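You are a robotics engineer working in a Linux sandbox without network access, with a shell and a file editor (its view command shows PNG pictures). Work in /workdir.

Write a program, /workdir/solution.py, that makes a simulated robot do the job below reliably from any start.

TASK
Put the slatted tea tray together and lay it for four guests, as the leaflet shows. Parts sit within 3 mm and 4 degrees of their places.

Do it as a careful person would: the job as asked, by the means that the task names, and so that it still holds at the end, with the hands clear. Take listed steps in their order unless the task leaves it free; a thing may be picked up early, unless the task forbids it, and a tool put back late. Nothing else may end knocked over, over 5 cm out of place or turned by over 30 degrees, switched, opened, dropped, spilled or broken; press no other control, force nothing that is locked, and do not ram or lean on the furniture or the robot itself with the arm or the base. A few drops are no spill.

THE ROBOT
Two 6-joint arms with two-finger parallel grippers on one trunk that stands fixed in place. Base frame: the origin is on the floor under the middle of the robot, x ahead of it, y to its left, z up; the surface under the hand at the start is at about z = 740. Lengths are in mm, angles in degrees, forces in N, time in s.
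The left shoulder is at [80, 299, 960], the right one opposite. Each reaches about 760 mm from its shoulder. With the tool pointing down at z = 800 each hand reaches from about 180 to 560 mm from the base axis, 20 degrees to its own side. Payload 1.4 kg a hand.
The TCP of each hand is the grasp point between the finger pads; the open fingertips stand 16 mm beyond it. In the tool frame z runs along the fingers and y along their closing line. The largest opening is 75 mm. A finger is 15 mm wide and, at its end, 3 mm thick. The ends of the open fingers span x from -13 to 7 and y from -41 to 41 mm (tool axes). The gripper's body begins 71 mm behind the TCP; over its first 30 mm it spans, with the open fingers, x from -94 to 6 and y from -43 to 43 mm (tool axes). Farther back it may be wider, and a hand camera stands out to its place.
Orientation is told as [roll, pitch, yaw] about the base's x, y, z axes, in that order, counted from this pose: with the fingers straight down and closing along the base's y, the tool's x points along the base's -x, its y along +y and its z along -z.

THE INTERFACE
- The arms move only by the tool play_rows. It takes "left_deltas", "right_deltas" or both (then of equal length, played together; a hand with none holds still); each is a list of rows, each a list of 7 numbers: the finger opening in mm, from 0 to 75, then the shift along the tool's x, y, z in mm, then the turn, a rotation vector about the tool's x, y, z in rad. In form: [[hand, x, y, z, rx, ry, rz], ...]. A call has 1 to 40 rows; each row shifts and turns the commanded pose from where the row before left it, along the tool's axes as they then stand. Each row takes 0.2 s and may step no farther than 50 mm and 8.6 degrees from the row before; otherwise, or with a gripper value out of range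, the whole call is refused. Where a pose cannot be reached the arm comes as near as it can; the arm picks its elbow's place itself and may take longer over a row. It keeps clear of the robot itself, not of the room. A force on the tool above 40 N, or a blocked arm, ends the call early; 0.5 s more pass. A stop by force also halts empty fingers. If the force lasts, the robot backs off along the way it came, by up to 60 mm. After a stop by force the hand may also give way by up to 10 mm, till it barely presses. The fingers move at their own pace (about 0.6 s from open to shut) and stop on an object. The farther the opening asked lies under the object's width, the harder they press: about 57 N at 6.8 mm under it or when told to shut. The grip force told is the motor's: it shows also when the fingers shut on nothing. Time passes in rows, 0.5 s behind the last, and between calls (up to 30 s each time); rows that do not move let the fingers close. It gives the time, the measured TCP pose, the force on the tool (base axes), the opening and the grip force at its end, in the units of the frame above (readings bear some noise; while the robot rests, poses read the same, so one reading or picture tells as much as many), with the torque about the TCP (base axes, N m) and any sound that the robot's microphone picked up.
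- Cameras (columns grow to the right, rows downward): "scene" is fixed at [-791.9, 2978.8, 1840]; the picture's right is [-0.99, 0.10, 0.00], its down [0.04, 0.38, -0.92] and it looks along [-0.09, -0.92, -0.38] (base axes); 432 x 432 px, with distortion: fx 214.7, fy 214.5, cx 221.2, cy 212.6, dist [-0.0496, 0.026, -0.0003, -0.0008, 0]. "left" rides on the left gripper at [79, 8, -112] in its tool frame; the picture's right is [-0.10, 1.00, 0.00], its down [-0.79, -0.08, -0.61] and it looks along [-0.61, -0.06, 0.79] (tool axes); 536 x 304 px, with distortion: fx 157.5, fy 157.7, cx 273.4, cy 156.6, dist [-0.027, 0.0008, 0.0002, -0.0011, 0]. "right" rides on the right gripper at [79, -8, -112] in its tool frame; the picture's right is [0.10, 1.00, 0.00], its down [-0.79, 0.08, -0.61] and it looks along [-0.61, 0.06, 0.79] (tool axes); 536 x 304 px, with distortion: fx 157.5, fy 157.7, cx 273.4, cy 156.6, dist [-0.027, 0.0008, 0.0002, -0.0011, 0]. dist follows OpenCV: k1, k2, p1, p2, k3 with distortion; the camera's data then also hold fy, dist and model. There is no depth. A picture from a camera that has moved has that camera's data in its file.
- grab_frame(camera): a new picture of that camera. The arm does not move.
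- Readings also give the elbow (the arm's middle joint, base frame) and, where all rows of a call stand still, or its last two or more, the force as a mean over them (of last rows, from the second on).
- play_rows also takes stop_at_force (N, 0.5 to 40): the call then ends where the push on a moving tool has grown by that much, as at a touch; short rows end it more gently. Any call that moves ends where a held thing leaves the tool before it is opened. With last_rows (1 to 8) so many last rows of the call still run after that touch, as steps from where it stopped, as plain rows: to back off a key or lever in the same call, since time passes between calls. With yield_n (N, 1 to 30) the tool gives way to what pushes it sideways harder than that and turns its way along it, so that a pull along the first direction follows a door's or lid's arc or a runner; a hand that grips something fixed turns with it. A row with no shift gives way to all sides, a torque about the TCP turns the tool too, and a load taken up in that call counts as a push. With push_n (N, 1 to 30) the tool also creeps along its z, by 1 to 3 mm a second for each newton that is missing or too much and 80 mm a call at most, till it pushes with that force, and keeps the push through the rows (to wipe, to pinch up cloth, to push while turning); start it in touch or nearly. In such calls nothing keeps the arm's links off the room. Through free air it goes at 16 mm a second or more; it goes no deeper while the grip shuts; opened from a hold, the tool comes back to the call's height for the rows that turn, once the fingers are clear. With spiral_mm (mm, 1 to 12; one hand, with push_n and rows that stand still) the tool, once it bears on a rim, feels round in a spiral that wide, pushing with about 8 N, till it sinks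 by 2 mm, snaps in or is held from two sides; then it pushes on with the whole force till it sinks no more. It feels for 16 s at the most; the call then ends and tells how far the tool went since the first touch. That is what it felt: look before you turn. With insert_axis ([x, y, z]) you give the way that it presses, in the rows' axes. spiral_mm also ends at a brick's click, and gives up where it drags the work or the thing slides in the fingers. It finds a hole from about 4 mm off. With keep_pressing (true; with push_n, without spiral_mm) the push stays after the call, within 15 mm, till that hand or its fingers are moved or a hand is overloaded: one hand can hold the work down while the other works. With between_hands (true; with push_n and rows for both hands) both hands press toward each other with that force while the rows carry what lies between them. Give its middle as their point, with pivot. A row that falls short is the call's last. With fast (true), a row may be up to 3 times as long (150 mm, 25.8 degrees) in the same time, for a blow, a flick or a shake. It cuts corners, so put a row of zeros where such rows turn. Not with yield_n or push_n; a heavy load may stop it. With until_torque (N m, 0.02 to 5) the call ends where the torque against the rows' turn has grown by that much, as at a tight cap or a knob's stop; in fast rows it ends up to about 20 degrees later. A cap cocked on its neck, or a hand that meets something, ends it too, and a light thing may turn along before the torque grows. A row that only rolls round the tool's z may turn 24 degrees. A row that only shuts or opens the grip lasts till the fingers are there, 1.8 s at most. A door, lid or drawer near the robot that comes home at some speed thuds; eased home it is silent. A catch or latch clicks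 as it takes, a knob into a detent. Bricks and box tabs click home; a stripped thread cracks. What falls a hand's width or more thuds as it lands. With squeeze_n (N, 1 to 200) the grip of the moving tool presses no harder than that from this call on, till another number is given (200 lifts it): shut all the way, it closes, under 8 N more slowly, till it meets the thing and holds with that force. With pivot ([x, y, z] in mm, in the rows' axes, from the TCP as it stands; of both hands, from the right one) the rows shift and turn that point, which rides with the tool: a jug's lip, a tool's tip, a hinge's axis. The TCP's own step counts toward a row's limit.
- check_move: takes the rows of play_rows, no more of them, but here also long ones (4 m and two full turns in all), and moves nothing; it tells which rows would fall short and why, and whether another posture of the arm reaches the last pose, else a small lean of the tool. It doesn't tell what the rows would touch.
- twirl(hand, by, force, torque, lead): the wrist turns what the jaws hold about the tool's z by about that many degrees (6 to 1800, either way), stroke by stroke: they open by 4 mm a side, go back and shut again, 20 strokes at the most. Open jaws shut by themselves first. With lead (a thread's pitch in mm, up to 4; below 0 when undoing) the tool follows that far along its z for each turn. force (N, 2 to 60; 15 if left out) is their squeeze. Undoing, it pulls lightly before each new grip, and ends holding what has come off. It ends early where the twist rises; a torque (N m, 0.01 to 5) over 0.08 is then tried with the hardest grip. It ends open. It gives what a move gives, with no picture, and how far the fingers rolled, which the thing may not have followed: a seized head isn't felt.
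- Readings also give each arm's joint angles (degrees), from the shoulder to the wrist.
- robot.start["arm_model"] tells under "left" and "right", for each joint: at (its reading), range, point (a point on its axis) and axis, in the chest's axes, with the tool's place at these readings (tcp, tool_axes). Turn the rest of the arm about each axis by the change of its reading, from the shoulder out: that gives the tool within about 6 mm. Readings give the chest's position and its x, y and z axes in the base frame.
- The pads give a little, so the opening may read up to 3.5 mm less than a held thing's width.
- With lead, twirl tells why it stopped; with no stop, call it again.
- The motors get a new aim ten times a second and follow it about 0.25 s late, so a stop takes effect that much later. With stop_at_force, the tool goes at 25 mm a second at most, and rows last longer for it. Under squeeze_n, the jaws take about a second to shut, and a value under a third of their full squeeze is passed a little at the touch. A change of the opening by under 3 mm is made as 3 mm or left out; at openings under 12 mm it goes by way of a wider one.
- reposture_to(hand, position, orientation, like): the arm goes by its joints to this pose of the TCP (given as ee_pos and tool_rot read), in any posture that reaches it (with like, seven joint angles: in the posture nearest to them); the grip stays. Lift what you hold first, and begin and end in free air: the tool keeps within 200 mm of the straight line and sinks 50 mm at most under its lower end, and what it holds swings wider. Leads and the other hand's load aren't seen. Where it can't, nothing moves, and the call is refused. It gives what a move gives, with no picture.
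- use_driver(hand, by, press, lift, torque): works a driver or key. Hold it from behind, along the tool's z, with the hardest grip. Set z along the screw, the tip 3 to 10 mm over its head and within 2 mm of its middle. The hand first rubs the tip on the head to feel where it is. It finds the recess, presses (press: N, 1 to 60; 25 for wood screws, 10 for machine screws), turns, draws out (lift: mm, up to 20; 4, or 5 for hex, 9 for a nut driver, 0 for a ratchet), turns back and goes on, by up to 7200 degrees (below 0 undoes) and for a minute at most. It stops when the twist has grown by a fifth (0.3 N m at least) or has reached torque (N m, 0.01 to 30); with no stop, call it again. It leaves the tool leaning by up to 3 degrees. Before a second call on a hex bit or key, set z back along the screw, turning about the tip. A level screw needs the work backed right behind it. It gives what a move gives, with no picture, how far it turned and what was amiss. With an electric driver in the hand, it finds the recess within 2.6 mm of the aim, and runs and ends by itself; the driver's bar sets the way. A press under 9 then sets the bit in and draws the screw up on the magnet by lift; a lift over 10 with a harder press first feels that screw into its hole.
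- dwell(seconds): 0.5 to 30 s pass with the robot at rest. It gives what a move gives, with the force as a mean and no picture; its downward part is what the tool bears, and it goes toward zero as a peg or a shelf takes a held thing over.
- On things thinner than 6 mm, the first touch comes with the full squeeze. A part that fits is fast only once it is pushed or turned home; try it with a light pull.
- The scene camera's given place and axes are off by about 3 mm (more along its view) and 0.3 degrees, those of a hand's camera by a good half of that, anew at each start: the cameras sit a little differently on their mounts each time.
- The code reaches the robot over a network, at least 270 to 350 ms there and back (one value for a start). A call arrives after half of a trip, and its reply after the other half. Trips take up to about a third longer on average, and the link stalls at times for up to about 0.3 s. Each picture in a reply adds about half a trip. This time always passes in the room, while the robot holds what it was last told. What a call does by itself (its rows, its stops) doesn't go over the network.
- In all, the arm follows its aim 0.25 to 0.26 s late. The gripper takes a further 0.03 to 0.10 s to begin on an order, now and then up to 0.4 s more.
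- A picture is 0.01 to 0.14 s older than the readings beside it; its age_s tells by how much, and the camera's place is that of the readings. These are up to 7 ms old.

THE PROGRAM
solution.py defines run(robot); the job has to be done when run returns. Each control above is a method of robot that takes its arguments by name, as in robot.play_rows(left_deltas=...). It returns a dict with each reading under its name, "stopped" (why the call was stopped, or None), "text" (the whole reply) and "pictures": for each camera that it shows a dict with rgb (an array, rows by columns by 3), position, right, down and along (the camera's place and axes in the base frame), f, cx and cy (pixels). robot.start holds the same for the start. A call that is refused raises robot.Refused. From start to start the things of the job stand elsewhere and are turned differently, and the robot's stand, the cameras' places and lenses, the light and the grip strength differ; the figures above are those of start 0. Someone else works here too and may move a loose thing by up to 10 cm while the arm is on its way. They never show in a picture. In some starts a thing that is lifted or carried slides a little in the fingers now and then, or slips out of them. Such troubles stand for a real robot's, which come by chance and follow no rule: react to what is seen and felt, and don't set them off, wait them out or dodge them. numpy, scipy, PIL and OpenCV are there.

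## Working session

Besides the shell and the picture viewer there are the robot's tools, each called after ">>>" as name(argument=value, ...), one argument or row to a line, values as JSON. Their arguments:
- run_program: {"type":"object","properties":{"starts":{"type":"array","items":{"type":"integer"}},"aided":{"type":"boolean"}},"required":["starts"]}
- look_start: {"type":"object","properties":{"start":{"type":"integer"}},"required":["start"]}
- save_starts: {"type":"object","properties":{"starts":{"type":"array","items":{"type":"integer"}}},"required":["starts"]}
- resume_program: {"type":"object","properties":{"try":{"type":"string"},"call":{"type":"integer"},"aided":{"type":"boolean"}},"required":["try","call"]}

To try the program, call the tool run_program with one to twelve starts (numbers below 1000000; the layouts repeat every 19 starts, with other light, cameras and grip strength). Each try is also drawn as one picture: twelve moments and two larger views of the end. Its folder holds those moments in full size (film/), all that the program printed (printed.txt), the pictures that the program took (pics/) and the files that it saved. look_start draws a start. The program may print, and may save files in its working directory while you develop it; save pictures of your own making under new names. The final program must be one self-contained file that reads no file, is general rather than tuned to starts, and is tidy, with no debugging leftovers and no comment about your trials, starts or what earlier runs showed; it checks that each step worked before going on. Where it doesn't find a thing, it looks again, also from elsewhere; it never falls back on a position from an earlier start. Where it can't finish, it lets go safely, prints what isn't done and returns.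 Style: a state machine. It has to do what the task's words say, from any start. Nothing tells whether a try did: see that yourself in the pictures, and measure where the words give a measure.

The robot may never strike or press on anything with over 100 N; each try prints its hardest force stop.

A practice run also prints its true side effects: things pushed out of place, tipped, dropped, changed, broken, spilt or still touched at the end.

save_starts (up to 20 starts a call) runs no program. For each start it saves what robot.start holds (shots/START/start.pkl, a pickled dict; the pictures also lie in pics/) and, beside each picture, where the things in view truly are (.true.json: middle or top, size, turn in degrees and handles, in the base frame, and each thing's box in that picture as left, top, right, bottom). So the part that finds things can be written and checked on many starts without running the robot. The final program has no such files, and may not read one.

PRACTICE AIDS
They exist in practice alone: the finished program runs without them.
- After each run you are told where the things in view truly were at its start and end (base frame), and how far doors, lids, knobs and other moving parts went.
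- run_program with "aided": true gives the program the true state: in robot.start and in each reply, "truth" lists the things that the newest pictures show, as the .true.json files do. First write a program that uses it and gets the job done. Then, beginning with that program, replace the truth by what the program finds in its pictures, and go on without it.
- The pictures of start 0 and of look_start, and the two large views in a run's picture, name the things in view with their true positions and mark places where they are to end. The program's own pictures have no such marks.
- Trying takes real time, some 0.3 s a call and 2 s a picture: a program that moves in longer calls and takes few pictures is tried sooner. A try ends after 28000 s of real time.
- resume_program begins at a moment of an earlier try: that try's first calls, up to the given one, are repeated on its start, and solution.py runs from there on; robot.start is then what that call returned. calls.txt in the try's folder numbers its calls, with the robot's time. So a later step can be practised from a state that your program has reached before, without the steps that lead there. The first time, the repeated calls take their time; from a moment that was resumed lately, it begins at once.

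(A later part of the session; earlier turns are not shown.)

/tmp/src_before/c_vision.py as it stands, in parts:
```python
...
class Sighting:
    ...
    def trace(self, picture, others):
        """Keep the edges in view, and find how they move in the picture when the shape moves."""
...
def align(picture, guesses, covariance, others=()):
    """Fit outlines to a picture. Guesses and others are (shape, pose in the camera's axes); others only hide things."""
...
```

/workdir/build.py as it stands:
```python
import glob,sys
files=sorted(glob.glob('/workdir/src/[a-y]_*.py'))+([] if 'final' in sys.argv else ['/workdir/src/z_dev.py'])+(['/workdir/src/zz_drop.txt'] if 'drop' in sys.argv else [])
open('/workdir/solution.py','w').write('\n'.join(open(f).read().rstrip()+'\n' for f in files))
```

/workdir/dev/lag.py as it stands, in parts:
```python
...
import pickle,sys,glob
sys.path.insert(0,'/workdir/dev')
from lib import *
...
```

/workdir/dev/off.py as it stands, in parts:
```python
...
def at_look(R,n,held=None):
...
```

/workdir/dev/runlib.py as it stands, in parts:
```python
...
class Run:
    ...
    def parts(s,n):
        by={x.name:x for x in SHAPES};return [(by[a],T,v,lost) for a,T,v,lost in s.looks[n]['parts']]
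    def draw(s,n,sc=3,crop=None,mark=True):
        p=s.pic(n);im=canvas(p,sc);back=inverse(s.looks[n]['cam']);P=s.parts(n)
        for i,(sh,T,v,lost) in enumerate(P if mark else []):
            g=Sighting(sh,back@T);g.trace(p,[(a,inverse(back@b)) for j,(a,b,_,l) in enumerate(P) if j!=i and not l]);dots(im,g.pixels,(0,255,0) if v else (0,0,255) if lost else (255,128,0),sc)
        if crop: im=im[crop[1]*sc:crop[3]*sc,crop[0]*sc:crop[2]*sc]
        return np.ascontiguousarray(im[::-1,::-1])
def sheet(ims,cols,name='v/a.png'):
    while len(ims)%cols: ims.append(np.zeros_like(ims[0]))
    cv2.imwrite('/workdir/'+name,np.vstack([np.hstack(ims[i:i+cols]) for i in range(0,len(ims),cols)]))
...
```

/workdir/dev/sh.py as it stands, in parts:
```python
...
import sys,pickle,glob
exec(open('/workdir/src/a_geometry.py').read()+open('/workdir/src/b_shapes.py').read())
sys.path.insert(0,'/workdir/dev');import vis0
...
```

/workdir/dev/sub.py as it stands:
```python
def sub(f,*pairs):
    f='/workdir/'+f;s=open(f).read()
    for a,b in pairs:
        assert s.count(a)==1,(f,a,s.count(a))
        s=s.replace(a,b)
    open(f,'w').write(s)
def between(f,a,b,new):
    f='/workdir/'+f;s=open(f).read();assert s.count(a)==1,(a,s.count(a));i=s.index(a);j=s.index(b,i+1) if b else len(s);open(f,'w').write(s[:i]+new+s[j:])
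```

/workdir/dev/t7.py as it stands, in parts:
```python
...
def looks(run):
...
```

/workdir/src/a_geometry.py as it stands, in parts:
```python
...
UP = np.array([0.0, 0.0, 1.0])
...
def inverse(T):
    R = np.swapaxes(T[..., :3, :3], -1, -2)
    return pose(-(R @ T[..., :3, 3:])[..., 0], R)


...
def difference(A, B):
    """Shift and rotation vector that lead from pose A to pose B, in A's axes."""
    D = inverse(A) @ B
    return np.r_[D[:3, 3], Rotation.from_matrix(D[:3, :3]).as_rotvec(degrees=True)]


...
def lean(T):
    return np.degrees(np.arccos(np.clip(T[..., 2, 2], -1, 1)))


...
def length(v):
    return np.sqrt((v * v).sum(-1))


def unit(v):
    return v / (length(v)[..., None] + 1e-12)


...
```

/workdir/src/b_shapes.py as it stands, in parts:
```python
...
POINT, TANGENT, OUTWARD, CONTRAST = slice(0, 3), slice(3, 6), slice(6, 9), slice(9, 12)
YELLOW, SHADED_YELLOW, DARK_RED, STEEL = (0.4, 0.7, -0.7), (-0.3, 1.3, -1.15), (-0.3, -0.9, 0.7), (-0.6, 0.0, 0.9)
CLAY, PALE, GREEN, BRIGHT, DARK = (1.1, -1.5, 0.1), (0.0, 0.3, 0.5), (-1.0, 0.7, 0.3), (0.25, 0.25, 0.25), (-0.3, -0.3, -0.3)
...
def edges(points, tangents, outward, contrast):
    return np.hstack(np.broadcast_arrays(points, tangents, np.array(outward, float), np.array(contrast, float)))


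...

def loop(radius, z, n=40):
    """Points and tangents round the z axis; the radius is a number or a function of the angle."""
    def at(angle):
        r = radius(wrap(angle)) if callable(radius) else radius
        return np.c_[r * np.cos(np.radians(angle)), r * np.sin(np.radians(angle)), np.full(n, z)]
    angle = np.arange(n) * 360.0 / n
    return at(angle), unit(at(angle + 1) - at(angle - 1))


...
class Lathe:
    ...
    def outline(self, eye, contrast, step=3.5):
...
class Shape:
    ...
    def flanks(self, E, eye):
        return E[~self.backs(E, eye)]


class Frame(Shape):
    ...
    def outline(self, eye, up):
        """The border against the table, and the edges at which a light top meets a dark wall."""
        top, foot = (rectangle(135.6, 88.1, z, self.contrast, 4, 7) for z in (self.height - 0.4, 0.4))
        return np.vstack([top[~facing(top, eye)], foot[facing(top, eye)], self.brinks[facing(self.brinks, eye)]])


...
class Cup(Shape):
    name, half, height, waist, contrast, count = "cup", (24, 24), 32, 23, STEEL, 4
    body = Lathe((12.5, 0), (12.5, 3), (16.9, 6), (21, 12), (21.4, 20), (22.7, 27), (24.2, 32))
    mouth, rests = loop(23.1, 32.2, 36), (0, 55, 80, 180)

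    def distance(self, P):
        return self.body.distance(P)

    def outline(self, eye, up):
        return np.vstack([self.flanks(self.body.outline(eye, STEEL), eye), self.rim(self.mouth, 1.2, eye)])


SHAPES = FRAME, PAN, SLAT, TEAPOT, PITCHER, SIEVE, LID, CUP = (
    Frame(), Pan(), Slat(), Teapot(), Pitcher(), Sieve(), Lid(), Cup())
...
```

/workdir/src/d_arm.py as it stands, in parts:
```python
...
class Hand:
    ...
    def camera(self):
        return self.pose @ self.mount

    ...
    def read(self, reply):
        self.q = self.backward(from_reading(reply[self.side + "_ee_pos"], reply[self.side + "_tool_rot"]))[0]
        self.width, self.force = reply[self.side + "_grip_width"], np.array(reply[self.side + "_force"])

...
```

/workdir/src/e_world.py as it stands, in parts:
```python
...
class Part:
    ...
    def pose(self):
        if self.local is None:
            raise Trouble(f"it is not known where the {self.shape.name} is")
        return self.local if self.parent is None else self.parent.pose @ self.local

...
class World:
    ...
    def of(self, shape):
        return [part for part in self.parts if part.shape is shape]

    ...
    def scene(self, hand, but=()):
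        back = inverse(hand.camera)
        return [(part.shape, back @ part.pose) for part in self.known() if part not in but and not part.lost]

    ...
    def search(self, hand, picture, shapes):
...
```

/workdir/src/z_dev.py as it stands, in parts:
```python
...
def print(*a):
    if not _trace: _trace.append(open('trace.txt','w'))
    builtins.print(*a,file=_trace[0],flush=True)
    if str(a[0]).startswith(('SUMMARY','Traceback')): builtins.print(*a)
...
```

```bash
cd /workdir; cat > /tmp/e.py <<'E'
import sys;sys.path.insert(0,'/workdir/dev')
from sub import *
sub('src/b_shapes.py',('''    mouth, rests = loop(23.1, 32.2, 36), (0, 55, 80, 180)
''','''    mouth, rests = loop(23.1, 32.2, 36), (0, 55, 80, 180)
    band = np.vstack([edges(*loop(22.1, 23.8, 36), UP, BRIGHT), edges(*loop(22.9, 27.8, 36), -UP, BRIGHT)])
'''),
('''        return np.vstack([self.flanks(self.body.outline(eye, STEEL), eye), self.rim(self.mouth, 1.2, eye)])
''','''        """Where the dark band round the wall shows well, it stands in for the faint edge of the rim just over it."""
        rim = self.rim(self.mouth, 1.2, eye)
        faint = head_on(rim, eye) & (rim[:, CONTRAST] == BRIGHT).all(1)
        return np.vstack([self.flanks(self.body.outline(eye, STEEL), eye), rim[~faint], self.band[head_on(self.band, eye)]])
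'''),
('''def loop(radius''','''def head_on(E, eye):
    """Which edges on a wall round the z axis the eye sees from the front and from close by."""
    return ((unit(eye - E[:, POINT]) * unit(E[:, POINT] * (1, 1, 0))).sum(1) > 0.6) & (length(eye) < 220)


def loop(radius'''))
E
python3 /tmp/e.py; python3 build.py; cat dev/lib.py | head -20; cat > /tmp/band2.py <<'E'
import sys;sys.path.insert(0,'/workdir/dev')
from off import *
for name,ns in (('194',(663,665,668,670,672,674)),('195',(648,651,653,655,660,680)),('187',(574,576,579,581,583)),('190',(884,887,889,891)),('174',(1003,1007,1170,1173,1178,1181,1190,1211,1216,1228,1230,1232,1237,1241)),('189',(933,938,941,943,945,948,953,958))):
    R=Run('032_start'+name)
    for n in ns:
        W,h,pic=at_look(R,n);p=min([p for p in W.of(CUP) if p.local is not None],key=lambda p:length(p.pose[:3,3]-h.pose[:3,3]))
        T=p.pose;back=inverse(h.camera)
        for _ in range(2):
            s,=align(pic,[(CUP,back@T)],np.diag([2,2,2,3,3,1.])**2,W.scene(h,[p]));T=h.camera@s.fitted
        t=[t for t in R.looks[n]['truth'] if t['name']=='tasting cup'];t=min(t,key=lambda t:length(np.array(t['centre'])-p.middle)) if t else None
        print(name,n,R.looks[n]['state'],f'{s.agreement:.2f}/{s.support:.2f}/{s.amount:.0f}',difference(p.pose,T).round(1),'lean',lean(p.pose).round(1),'->',lean(T).round(1),'true',t and t['tilt'])
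E
python3 /tmp/band2.py
```

```text
import sys,pickle,glob,json,time
for _f in sorted(glob.glob('/workdir/src/[a-y]_*.py')): exec(compile(open(_f).read(),_f,'exec'))
np.set_printoptions(linewidth=220,suppress=True,precision=2)
NAME={'clay teapot':TEAPOT,'clay teapot lid':LID,'tasting cup':CUP,'tea pitcher':PITCHER,'tea sieve':SIEVE,'slat':SLAT,'drip pan':PAN,'tea tray frame':FRAME}
def layout(s):
    th={}
    for c in ['scene','left','right']:
        for t in json.load(open(f'/workdir/shots/{s}/pics/000_{c}.true.json'))['things']: th[(t['name'],tuple(t['centre']))]=t
    return list(th.values())
def canvas(pic,sc=3): return cv2.resize((255*np.clip(pic.rgb/230,0,1)**.75).astype(np.uint8)[:,:,::-1],None,fx=sc,fy=sc,interpolation=cv2.INTER_CUBIC)
def dots(im,uv,col,sc=3):
    for u in uv: cv2.circle(im,tuple(((u+.5)*sc*8-4).astype(int)),9,col,-1,cv2.LINE_AA,3)
def overlay(im,s,col=None,sc=3): dots(im,s.pixels+s.normals*(s.jacobian@difference(s.seen,getattr(s,'fitted',s.seen)))[:,None],col or((0,255,0) if s.good else (0,0,255)),sc)
194 663 grasp 0.97/0.93/63 [-0.   0.2 -0.2 -0.4  0.5  0. ] lean 0.5 -> 0.2 true 0
194 665 grasp 0.95/0.90/63 [ 0.5  0.2 -0.4 -0.3  0.4  0. ] lean 0.5 -> 0.2 true 0
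194 668 carry 0.93/0.94/46 [-0.6  0.6  0.6 -1.3  2.2 -0. ] lean 1.6 -> 1.0 true 1
194 670 carry 0.76/0.58/50 [-1.7 -0.3  1.5 -1.9  3.3 -0. ] lean 1.0 -> 3.2 true 3
194 672 set_down 0.78/0.82/43 [-1.1 -1.5  0.9 -4.   3.2 -0. ] lean 0.8 -> 4.6 true 4
194 674 set_down 0.84/0.84/50 [ 0.3 -0.1  1.1 -2.2  0.1 -0. ] lean 1.3 -> 1.0 true 1
195 648 grasp 0.79/0.85/65 [ 0.  -0.1 -0.4 -0.1  0.8  0. ] lean 0.4 -> 0.5 true 0
195 651 carry 0.80/0.87/54 [-1.1 -0.2  1.  -0.4 -0.5 -0. ] lean 0.5 -> 0.8 true 1
195 653 carry 0.93/0.89/52 [-2.8  0.2  1.6  0.4  4.   0. ] lean 2.3 -> 1.7 true 1
195 655 set_down 0.83/0.70/51 [-0.4  0.4  0.5  0.5  3.7 -0. ] lean 0.9 -> 4.0 true 4
195 660 set_down 0.84/0.73/51 [-1.2  1.1  1.3  1.2  3.7  0. ] lean 0.5 -> 3.4 true 3
195 680 set_down 0.77/0.80/52 [-1.3  0.1  0.8  0.4  4.7  0. ] lean 0.5 -> 4.4 true 4
187 574 grasp 0.95/0.93/64 [ 0.5  0.  -0.4 -0.2  0.7 -0. ] lean 0.3 -> 1.0 true 0
187 576 grasp 0.90/0.82/61 [ 1.2  0.2 -0.7  0.1  0.5 -0. ] lean 0.3 -> 0.8 true 0
187 579 carry 0.85/0.86/46 [ 0.7  0.8  0.7 -0.6  2.1 -0. ] lean 1.1 -> 1.1 true 1
187 581 carry 0.74/0.64/57 [-1.5  0.1  1.3 -0.9  3.9  0. ] lean 2.1 -> 2.1 true 3
187 583 set_aside 0.93/0.90/47 [-2.5 -0.5  1.6 -0.9  4.9  0. ] lean 0.1 -> 5.1 true 5
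190 884 grasp 0.69/0.52/72 [ 0.3 -1.  -0.4 -0.3  0.7 -0. ] lean 0.3 -> 0.7 true 0
190 887 carry 0.66/0.53/61 [-0.4 -0.9  1.7  1.2  2.3  0. ] lean 0.6 -> 2.4 true 1
190 889 carry 0.69/0.51/60 [ 0.9 -1.8  1.1  2.3  2.8  0. ] lean 1.1 -> 2.5 true 1
190 891 set_aside 0.58/0.39/61 [-0.3 -0.9  0.8  3.9  4.1  0. ] lean 1.2 -> 6.9 true 2
174 1003 carry 0.98/0.95/51 [ 1.4  0.1 -1.4  0.1  0.1  0. ] lean 1.5 -> 1.6 true 1
174 1007 set_down 0.80/0.76/51 [ 0.6  0.  -0.7  0.   0.   0. ] lean 0.7 -> 0.7 true 0
174 1170 grasp 0.51/0.18/67 [ 0.2 -0.6 -0.2 -0.1  0.8  0. ] lean 0.4 -> 0.4 true 0
174 1173 grasp 0.56/0.31/69 [ 3.4  4.1 -0.3  1.1  0.8 -0. ] lean 0.4 -> 1.2 true 0
174 1178 grasp 0.55/0.25/53 [ 4.1  0.9 -2.6 -4.1  5.2 -0. ] lean 0.4 -> 6.3 true 0
174 1181 grasp 0.46/0.22/53 [ 0.8 -1.2 -1.1 -1.1  1.6 -0. ] lean 0.4 -> 1.7 true 0
174 1190 carry 0.53/0.23/51 [ 2.8 -0.2 -0.7 -0.4  1.8  0. ] lean 1.0 -> 2.8 true 2
174 1211 grasp 0.70/0.41/68 [-1.5  3.1 -0.6 -0.   0.4 -0. ] lean 0.0 -> 0.4 true 0
174 1216 grasp 0.61/0.28/53 [ 0.4  1.  -0.7 -0.7  0.5  0. ] lean 0.0 -> 0.9 true 0
174 1228 carry 0.74/0.60/52 [-1.   1.6 -0.2 -1.6  0.7 -0. ] lean 0.9 -> 2.6 true 1
174 1230 carry 0.90/0.82/53 [ 0.2 -0.4 -0.1 -1.4  0.3 -0. ] lean 1.3 -> 2.7 true 2
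174 1232 set_aside 0.69/0.42/61 [ 0.1 -0.1  0.4  0.   0.7 -0. ] lean 1.1 -> 1.7 true 2
174 1237 set_aside 0.68/0.37/61 [-0.1 -0.   0.4 -0.1  0.6 -0. ] lean 0.4 -> 0.7 true 1
174 1241 check 0.82/0.66/62 [-0.5  1.6 -0.2  0.7 -0.3 -0. ] lean 0.0 -> 0.8 true 0
189 933 grasp 0.62/0.29/70 [ 1.7 -0.5 -1.3 -0.4  1.7  0. ] lean 0.2 -> 1.5 true 0
189 938 grasp 0.74/0.55/53 [ 0.7  0.4 -1.4 -2.9  6.5  0. ] lean 0.2 -> 6.9 true 0
189 941 carry 0.75/0.42/49 [ 4.3  1.1 -0.1 -1.2  2.7 -0. ] lean 1.0 -> 3.9 true 1
189 943 carry 0.71/0.53/50 [ 3.7  1.5  0.4 -1.7  1.5 -0. ] lean 0.6 -> 2.8 true 0
189 945 set_aside 0.68/0.54/52 [-0.  -1.3  0.9 -0.9  0.5  0. ] lean 0.9 -> 1.7 true 1
189 948 set_aside 0.44/0.34/47 [ 0.3  0.5  0.6  1.3  1.6 -0. ] lean 30.8 -> 31.5 true 1
189 953 carry 0.54/0.43/60 [ 5.5  0.5 -0.8 -4.5  6.8 -0.3] lean 7.9 -> 11.2 true 33
189 958 set_aside 0.93/0.87/50 [ 0.5  0.3 -0.1 -1.5  1.6  0. ] lean 30.0 -> 31.9 true 30
```

```bash
cd /workdir; cat > dev/inh.py <<'E'
# est vs true while a part is lined up, by kind and grip tilt
import re,glob,sys,numpy as np
E={}
for d in sorted(sum((glob.glob(f'/workdir/runs/{p}*') for p in sys.argv[1:]),[])):
    goal=state=None
    for l in open(d+'/trace.txt'):
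        m=re.match(r' *(\d+)s (\w+) (.*)',l)
        if m:
            state=m[2]
            if state=='reach': goal=m[3].split()[0];tilt=int(re.search(r'tilt (\d+)',l)[1])
            continue
        m=re.search(r'(\d+) [lr] see.*est \[([^]]*)\] yaw (\S+) lean (\S+) TRUE \[([^]]*)\] yaw (\S+) tilt (\d+)',l)
        if m and state=='set_down':
            e,t=[np.array(m[i].split(),float) for i in(2,5)]
            E.setdefault((goal,0 if tilt<15 else 1 if tilt<26 else 2),[]).append(np.r_[t-e,float(m[7])-float(m[4]),float(m[6])-float(m[3]),int(d[-3:])])
np.set_printoptions(precision=1,suppress=True)
for g,a in sorted(E.items()):
    a=np.array(a);big=a[(np.linalg.norm(a[:,:2]-a[:,:2].mean(0),axis=1)>2.2)|(abs(a[:,3])>2.5)];print(g,len(a),'mean',a[:,:5].mean(0),'sd',a[:,:5].std(0),'big',len(big),sorted(set(big[:,5].astype(int).tolist())))
E
python3 dev/inh.py 030 031 032
```

```text
('cup', 0) 582 mean [-0.1 -0.1  0.   0.7  0. ] sd [0.8 0.5 0.6 0.7 0. ] big 3 [174, 190]
('cup', 1) 73 mean [-1.5 -0.1 -0.5  0.5  0. ] sd [1.  0.6 1.3 1.1 0. ] big 8 [113, 183, 189]
('cup', 2) 100 mean [ 0.5 -0.3  1.7  3.9  0. ] sd [1.8 0.9 0.9 1.4 0. ] big 89 [116, 138, 159, 161, 165, 167, 171, 173, 175, 177, 190, 192, 194, 195, 196, 197]
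('drip', 0) 210 mean [ 0.3 -0.4 -0.9 -0.  -0. ] sd [0.7 0.4 0.7 0.5 0.2] big 0 []
('drip', 2) 39 mean [-1.3  1.6 -2.6 -0.   0.2] sd [0.9 1.6 1.  0.5 0.4] big 10 [174, 193]
('lid', 0) 109 mean [-0.9 -0.1  2.2  1.1  0. ] sd [0.8 0.7 1.  0.7 0. ] big 5 [138, 159, 177]
('lid', 1) 15 mean [-1.1 -1.   2.9  1.2  0. ] sd [0.4 0.4 0.7 0.8 0. ] big 0 []
('lid', 2) 116 mean [-1.1 -1.6  3.3  0.8  0. ] sd [0.7 1.1 1.  0.8 0. ] big 7 [174, 197]
('pitcher', 0) 196 mean [-0.1 -0.2  0.6  0.4  0.1] sd [0.8 0.6 0.5 0.6 1.1] big 1 [171]
('pitcher', 1) 39 mean [0.  0.1 0.7 0.1 0.7] sd [0.9 0.6 0.4 0.7 0.8] big 0 []
('pitcher', 2) 7 mean [ 0.3 -0.5  0.8  0.5 -0.1] sd [0.4 0.3 0.1 0.4 0.2] big 0 []
('sieve', 0) 166 mean [-0.4 -0.3 -0.2  1.1  0. ] sd [0.6 0.6 0.9 0.9 0. ] big 13 [138, 157, 165, 173, 181, 190, 193, 196]
('slat', 0) 1024 mean [-0.2  0.1 -0.2  0.5  0. ] sd [0.6 0.5 0.9 0.8 0.2] big 45 [113, 117, 138, 161, 163, 167, 173, 175, 177, 185, 194, 196]
('slat', 1) 58 mean [-0.  -0.  -0.5  0.7 -0. ] sd [0.6 1.3 0.6 0.9 0.2] big 5 [171, 174, 190]
('slat', 2) 29 mean [-0.3  1.5 -0.5  0.1  0.1] sd [0.7 0.6 0.8 0.5 0.3] big 0 []
('teapot', 0) 158 mean [ 0.9  0.3  0.3  0.7 -0.1] sd [0.7 0.5 1.1 0.6 0.5] big 0 []
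('teapot', 1) 6 mean [-0.2 -0.  -0.  -0.1 -0.1] sd [0.4 0.4 0.3 0.4 0.1] big 0 []
('teapot', 2) 79 mean [0.6 0.2 0.2 0.3 0.3] sd [0.7 0.7 0.4 0.7 0.9] big 1 [163]
```

```bash
cd /workdir/dev; cat > ray.py <<'E'
# mean outward residual (mm) of a shape's edges at seated poses, by state, view and contrast
from off import *
import os,collections
SH={s.name:s for s in SHAPES}[sys.argv[1]];E=collections.defaultdict(list)
for name in sorted(os.listdir('/workdir/runs')):
    if not name.startswith(tuple(sys.argv[2:])): continue
    R=Run(name)
    for n,l in R.looks.items():
        if l['state'] not in('grasp','check'): continue
        for sh,T,v,lost in R.parts(n):
            if sh is not SH or not v: continue
            seen=inverse(l['cam'])@T;eye=inverse(seen)[:3,3]
            if length(eye)>200 or lean(T)>3: continue
            pic=R.pic(n);back=inverse(l['cam']);others=[(a,back@b) for a,b,_,lo in R.parts(n) if b is not T and not lo and not np.allclose(b,T)]
            s,=align(pic,[(sh,seen)],np.diag([3,3,3,.5,.5,.3])**2,others)
            d=difference(seen,s.fitted)[:3];ray=unit(sh.middle-eye)
            E[('high' if T[2,3]>770 else 'table',round(eye[2]/length(eye)*5)/5)].append((d@ray,s.agreement,length(eye)))
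for k,a in sorted(E.items()): a=np.array(a);print(k,len(a),'along ray %.1f sd %.1f agreement %.2f dist %.0f'%(np.median(a[:,0]),a[:,0].std(),a[:,1].mean(),a[:,2].mean()))
E
python3 ray.py lid 032 031 & python3 ray.py sieve 032 > /tmp/s.txt; python3 ray.py cup 032_start19 >/tmp/c.txt; wait; echo sieve; cat /tmp/s.txt; echo cup; cat /tmp/c.txt; awk '/reach lid/{p=1} /reach cup 1/{p=0} p' ../runs/032_start197/trace.txt | cut -c1-200
```

```text
('high', -0.4) 11 along ray -0.1 sd 0.3 agreement 0.86 dist 173
('high', -0.2) 13 along ray 0.4 sd 1.5 agreement 0.74 dist 165
('high', 0.0) 7 along ray 1.4 sd 0.9 agreement 0.79 dist 161
('high', 0.2) 25 along ray 0.1 sd 0.5 agreement 0.81 dist 166
('high', 0.4) 36 along ray 0.8 sd 0.9 agreement 0.85 dist 171
('high', 0.6) 52 along ray 3.1 sd 1.4 agreement 0.89 dist 154
('high', 0.8) 61 along ray 1.7 sd 1.2 agreement 0.86 dist 174
('high', 1.0) 23 along ray -0.1 sd 0.8 agreement 0.88 dist 185
('table', 0.2) 12 along ray 0.9 sd 2.3 agreement 0.77 dist 156
('table', 0.4) 34 along ray 1.0 sd 0.7 agreement 0.90 dist 158
('table', 0.6) 97 along ray 1.0 sd 1.4 agreement 0.95 dist 164
('table', 0.8) 58 along ray -1.8 sd 1.3 agreement 0.93 dist 171
('table', 1.0) 30 along ray -2.4 sd 1.5 agreement 0.98 dist 170
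sieve
('high', -0.2) 2 along ray -0.2 sd 0.0 agreement 0.82 dist 196
('high', 0.0) 1 along ray 0.1 sd 0.0 agreement 0.72 dist 165
('high', 0.2) 2 along ray -0.0 sd 0.3 agreement 0.78 dist 175
('high', 0.4) 10 along ray -0.0 sd 1.4 agreement 0.86 dist 165
('high', 0.6) 16 along ray 0.8 sd 0.6 agreement 0.93 dist 156
('high', 0.8) 72 along ray 0.4 sd 0.5 agreement 0.99 dist 156
('high', 1.0) 52 along ray 0.2 sd 0.4 agreement 1.00 dist 170
('table', 0.6) 6 along ray 0.9 sd 0.2 agreement 1.00 dist 195
('table', 0.8) 51 along ray -0.7 sd 0.8 agreement 0.96 dist 174
('table', 1.0) 19 along ray -0.0 sd 0.8 agreement 0.98 dist 155
cup
('high', 0.8) 24 along ray 0.2 sd 0.6 agreement 0.96 dist 178
('high', 1.0) 37 along ray 0.2 sd 0.8 agreement 0.99 dist 187
('table', 0.4) 12 along ray 1.5 sd 1.6 agreement 0.77 dist 169
('table', 0.6) 46 along ray 0.6 sd 0.6 agreement 0.89 dist 157
('table', 0.8) 65 along ray 1.0 sd 1.4 agreement 0.97 dist 173
('table', 1.0) 52 along ray 0.7 sd 1.1 agreement 1.00 dist 182
   584s reach lid left fam 0 at [294.9 818.3 740. ] lean 0 tilt 30 to ('lid', array([406.6, 410.1]))
    396 l see  1  P0.95   grasp [27.3 -2.  50.2 -0.4 -0.2  0.1] M[294.8 818.6 754.6] L0 T[295.0, 817.0, 754.0] -4.0 0
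   590s grasp 
    398 l see  1  P1.00   grasp [10.5 -1.9 18.3  0.1  0.4  0.8] M[294.7 818.6 754.6] L0 T[295.0, 817.0, 754.0] -4.0 0
    401 l see  2  P1.00   grasp [12.6 -0.2 18.1  0.9  0.4  0.1] M[294.6 818.5 754.6] L0 T[295.0, 817.0, 754.0] -4.0 0
    404 l see  2  P0.97   grasp [ 7.6  2.9 15.5 -0.1 -0.4  0.2] M[294.6 818.6 754.6] L0 T[295.0, 817.0, 754.0] -4.0 0
    407 l see  2  P1.00   grasp [ 9.   0.9 17.   0.4 -0.1  1. ] M[294.5 818.6 754.6] L0 T[295.0, 817.0, 754.0] -4.0 0
    409 l see  1  P0.93   grasp [-1.7  0.2 -0.5  0.3 -0.   0.9] M[294.4 818.7 754.6] L0 T[294.0, 817.0, 754.0] -4.0 0
   608s carry width 13.0
    412 l see  1  P1.00   inhand [-0.7  0.  -0.2 -0.2 -0.1 -1. ]
    414 l see 15F P1.00   est [-2.3  3.5 36.2] yaw 0.0 lean 2.0 TRUE [-3.  3. 38.] yaw -0.0 tilt 1 inhand [-0.5 -0.1 -0.4 -0.3  0.8 -1. ]
   614s set_down 
    416 l see 14F P1.00   est [0.8 0.1 9.8] yaw -0.0 lean 0.9 TRUE [-1.  0. 12.] yaw -0.0 tilt 3 inhand [-0.6 -0.  -0.8 -0.5  0.6 -0.8]
    419 l see 14F P0.93   est [-0.1  0.8 12.5] yaw -0.0 lean 0.2 TRUE [-1.  0. 15.] yaw -0.0 tilt 2 inhand [-0.5 -0.  -1.1 -0.7  0.6 -0.6]
    422 l see 14F P0.97   est [ 0.   1.  13.6] yaw -0.0 lean 0.3 TRUE [-1.  0. 16.] yaw -0.0 tilt 2 inhand [-0.5 -0.  -1.2 -0.8  0.7 -0.5]
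    425 l see 14F P0.96   est [-0.   0.3 12. ] yaw -0.0 lean 0.1 TRUE [-1.  0. 15.] yaw -0.0 tilt 2 inhand [-0.5 -0.1 -1.4 -0.9  0.7 -0.4]
    427 l see 14F P0.78   est [-0.2  1.9 -1.3] yaw -0.0 lean 0.5 TRUE [-1.  1.  1.] yaw -0.0 tilt 2 inhand [ 0.3 -0.1 -1.2 -0.9  0.  -0.6]
    429 l see 14F P0.93   est [ 0.8  0.7 16.4] yaw -0.0 lean 0.5 TRUE [-1.  1. 19.] yaw -0.0 tilt 2 inhand [ 0.  -0.1 -1.4 -1.   0.2 -0.5]
    431 l see 14F P0.97   est [ 0.6  0.6 13.7] yaw 0.0 lean 0.3 TRUE [-2.  0. 16.] yaw -0.0 tilt 1 inhand [-0.1 -0.1 -1.5 -1.1  0.5 -0.4]
    434 l see 14F P0.96   est [ 0.6 -0.2 13. ] yaw 0.0 lean 0.5 TRUE [-2.  0. 16.] yaw -0.0 tilt 2 inhand [-0.2 -0.1 -1.7 -1.1  0.2 -0.4]
    436 l see 14F P0.78   est [-0.8  1.7 -1.4] yaw 0.0 lean 0.6 TRUE [-2.  1.  1.] yaw -0.0 tilt 1 inhand [ 0.5 -0.1 -1.4 -1.  -0.6 -0.5]
    438 l see 14F P0.92   est [-0.6  1.4 16.2] yaw 0.0 lean 0.2 TRUE [-2.  1. 19.] yaw -0.0 tilt 1 inhand [ 0.2 -0.1 -1.6 -1.1 -0.3 -0.4]
    440 l see 14F P0.89   est [-0.4  1.3 13.7] yaw 0.0 lean 0.7 TRUE [-1.  1. 16.] yaw -0.0 tilt 1 inhand [ 0.1 -0.2 -1.7 -1.2  0.  -0.4]
    443 l see 14F P0.97   est [-0.  -1.4 11.7] yaw 0.0 lean 0.3 TRUE [-1. -2. 14.] yaw -0.0 tilt 2 inhand [-0.  -0.2 -1.8 -1.2 -0.  -0.4]
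    446 l see 14F P0.89   est [-0.4  0.4 14.9] yaw 0.0 lean 0.5 TRUE [-1.  0. 18.] yaw -0.0 tilt 1 inhand [-0.  -0.2 -1.9 -1.3  0.3 -0.3]
    448 l see 14F P0.75   est [-0.1  2.5 -1.5] yaw -0.0 lean 0.1 TRUE [-1.  2.  1.] yaw -0.0 tilt 1 inhand [ 0.6 -0.2 -1.6 -1.2 -0.2 -0.4]
    450 l see 14F P0.96   est [-0.6  1.9 16.2] yaw 0.0 lean 0.1 TRUE [-1.  1. 19.] yaw -0.0 tilt 1 inhand [ 0.3 -0.2 -1.8 -1.3 -0.  -0.3]
    452 l see 14F P0.89   est [-0.6  2.1 15.7] yaw -0.0 lean 0.7 TRUE [-1.  1. 19.] yaw -0.0 tilt 1 inhand [ 0.2 -0.2 -2.  -1.4  0.2 -0.3]
    455 l see 14F P1.00   est [ 0.5 -1.4 11.9] yaw 0.0 lean 0.4 TRUE [-0. -2. 15.] yaw -0.0 tilt 2 inhand [ 0.1 -0.2 -2.1 -1.4  0.2 -0.2]
    458 l see 14F P0.89   est [-0.8 -1.  12.2] yaw -0.0 lean 0.2 TRUE [-2. -2. 15.] yaw -0.0 tilt 2 inhand [-0.  -0.2 -2.1 -1.5  0.3 -0.2]
    461 l see 14F P0.93   est [-1.2  2.6 15. ] yaw -0.0 lean 0.9 TRUE [-2.  1. 18.] yaw -0.0 tilt 1 inhand [-0.  -0.3 -2.2 -1.5  0.7 -0.2]
    464 l see 14F P0.96   est [ 0.1  0.2 13.2] yaw -0.0 lean 0.3 TRUE [-1. -1. 16.] yaw -0.0 tilt 2 inhand [-0.  -0.3 -2.3 -1.5  0.6 -0.2]
    466 l see 14F P0.78   est [-0.1  1.5 -1.6] yaw -0.0 lean 0.4 TRUE [-1.  1.  1.] yaw -0.0 tilt 2 inhand [ 0.7 -0.3 -2.  -1.4 -0.1 -0.2]
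   676s check width 21.0
    470 l see 15F P0.87   est [ 0.2 -0.9 -0.1] yaw -0.0 lean 0.0 TRUE [-1.  0.  0.] yaw -0.0 tilt 0 M[405.1 410.2 851.6] L0 T[403.0, 409.0, 851.0] -23.0 0
    472 l see 15F P0.85   est [ 0.1 -0.9 -0.1] yaw -0.0 lean 0.0 TRUE [-1.  0.  0.] yaw -0.0 tilt 0 M[405.1 410.3 851.6] L0 T[403.0, 409.0, 851.0] -23.0 0
```

```bash
cd /workdir/dev; python3 - <<'E'
from runlib import *
R=Run('032_start197');S=Run('032_start190')
ns=[n for n,l in S.looks.items() if l['state']=='set_down']
import re
t=open('/workdir/runs/032_start187/trace.txt').read();S=Run('032_start187');seg=t[t.index('reach lid'):t.index('reach cup 1')];print(seg[-1500:])
ims=[R.draw(n,9,(235,105,315,185)) for n in (425,427,470)]+[R.draw(n,9,(235,105,315,185),mark=False) for n in (425,427,470)]
sheet(ims,3,'v/b.png')
E
```

```text
1.0 0
    457 l see  1  P0.97   grasp [ 1.   3.  19.4 -0.4 -0.  -0.1] M[189.3 766.7 754.7] L0 T[188.0, 767.0, 754.0] -11.0 0
    460 l see  1  P1.00   grasp [ 0.7  0.1 17.3  0.1 -0.1 -0.3] M[189.4 766.7 754.7] L0 T[188.0, 767.0, 754.0] -11.0 0
    462 l see  1  P1.00   grasp [ 0.4 -0.2 -0.5  0.2  0.   0.6] M[189.4 766.7 754.7] L0 T[188.0, 767.0, 754.0] -11.0 0
   678s carry width 12.8
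    465 l see  1  P1.00   inhand [ 0.1 -0.1  0.9 -0.3  0.9 -0.8]
    467 l see 13F P0.81   est [ 0.9 -1.  35.5] yaw 0.0 lean 0.8 TRUE [-1.  0. 38.] yaw -0.0 tilt 1 inhand [-0.2 -0.1  0.5 -0.4  0.4 -0.8]
   684s set_down 
    469 l see 13F P0.92   est [ 1.9 -2.  11. ] yaw 0.0 lean 0.2 TRUE [ 1. -1. 13.] yaw -0.0 tilt 0 inhand [-0.1 -0.2  0.7 -0.3  0.5 -1. ]
    472 l see 13F P0.92   est [ 0.6  0.8 12.9] yaw -0.0 lean 0.1 TRUE [ 0.  1. 15.] yaw -0.0 tilt 0 inhand [-0.1 -0.2  0.7 -0.2  0.6 -1.1]
    475 l see 13F P0.92   est [ 0.2 -0.  13.5] yaw -0.0 lean 0.3 TRUE [-1.  1. 15.] yaw -0.0 tilt 0 inhand [-0.2 -0.2  0.7 -0.2  0.7 -1.2]
    477 l see 13F P0.85   est [ 0.2 -0.8 -1.5] yaw -0.0 lean 0.4 TRUE [0. 0. 0.] yaw -0.0 tilt 0 inhand [-0.1 -0.2  0.8  0.2  0.7 -1.3]
   701s check width 20.8
    481 l see 14F P0.93   est [ 0.7 -0.9 -0. ] yaw -0.0 lean 0.0 TRUE [0. 0. 0.] yaw -0.0 tilt 0 M[350.3 406.5 851.8] L0 T[355.0, 410.0, 851.0] -155.0 0
    483 l see 14F P0.98   est [ 0.8 -1.  -0. ] yaw -0.0 lean 0.0 TRUE [0. 0. 0.] yaw -0.0 tilt 0 M[350.2 406.4 851.8] L0 T[355.0, 410.0, 851.0] -155.0 0
   704s 
```

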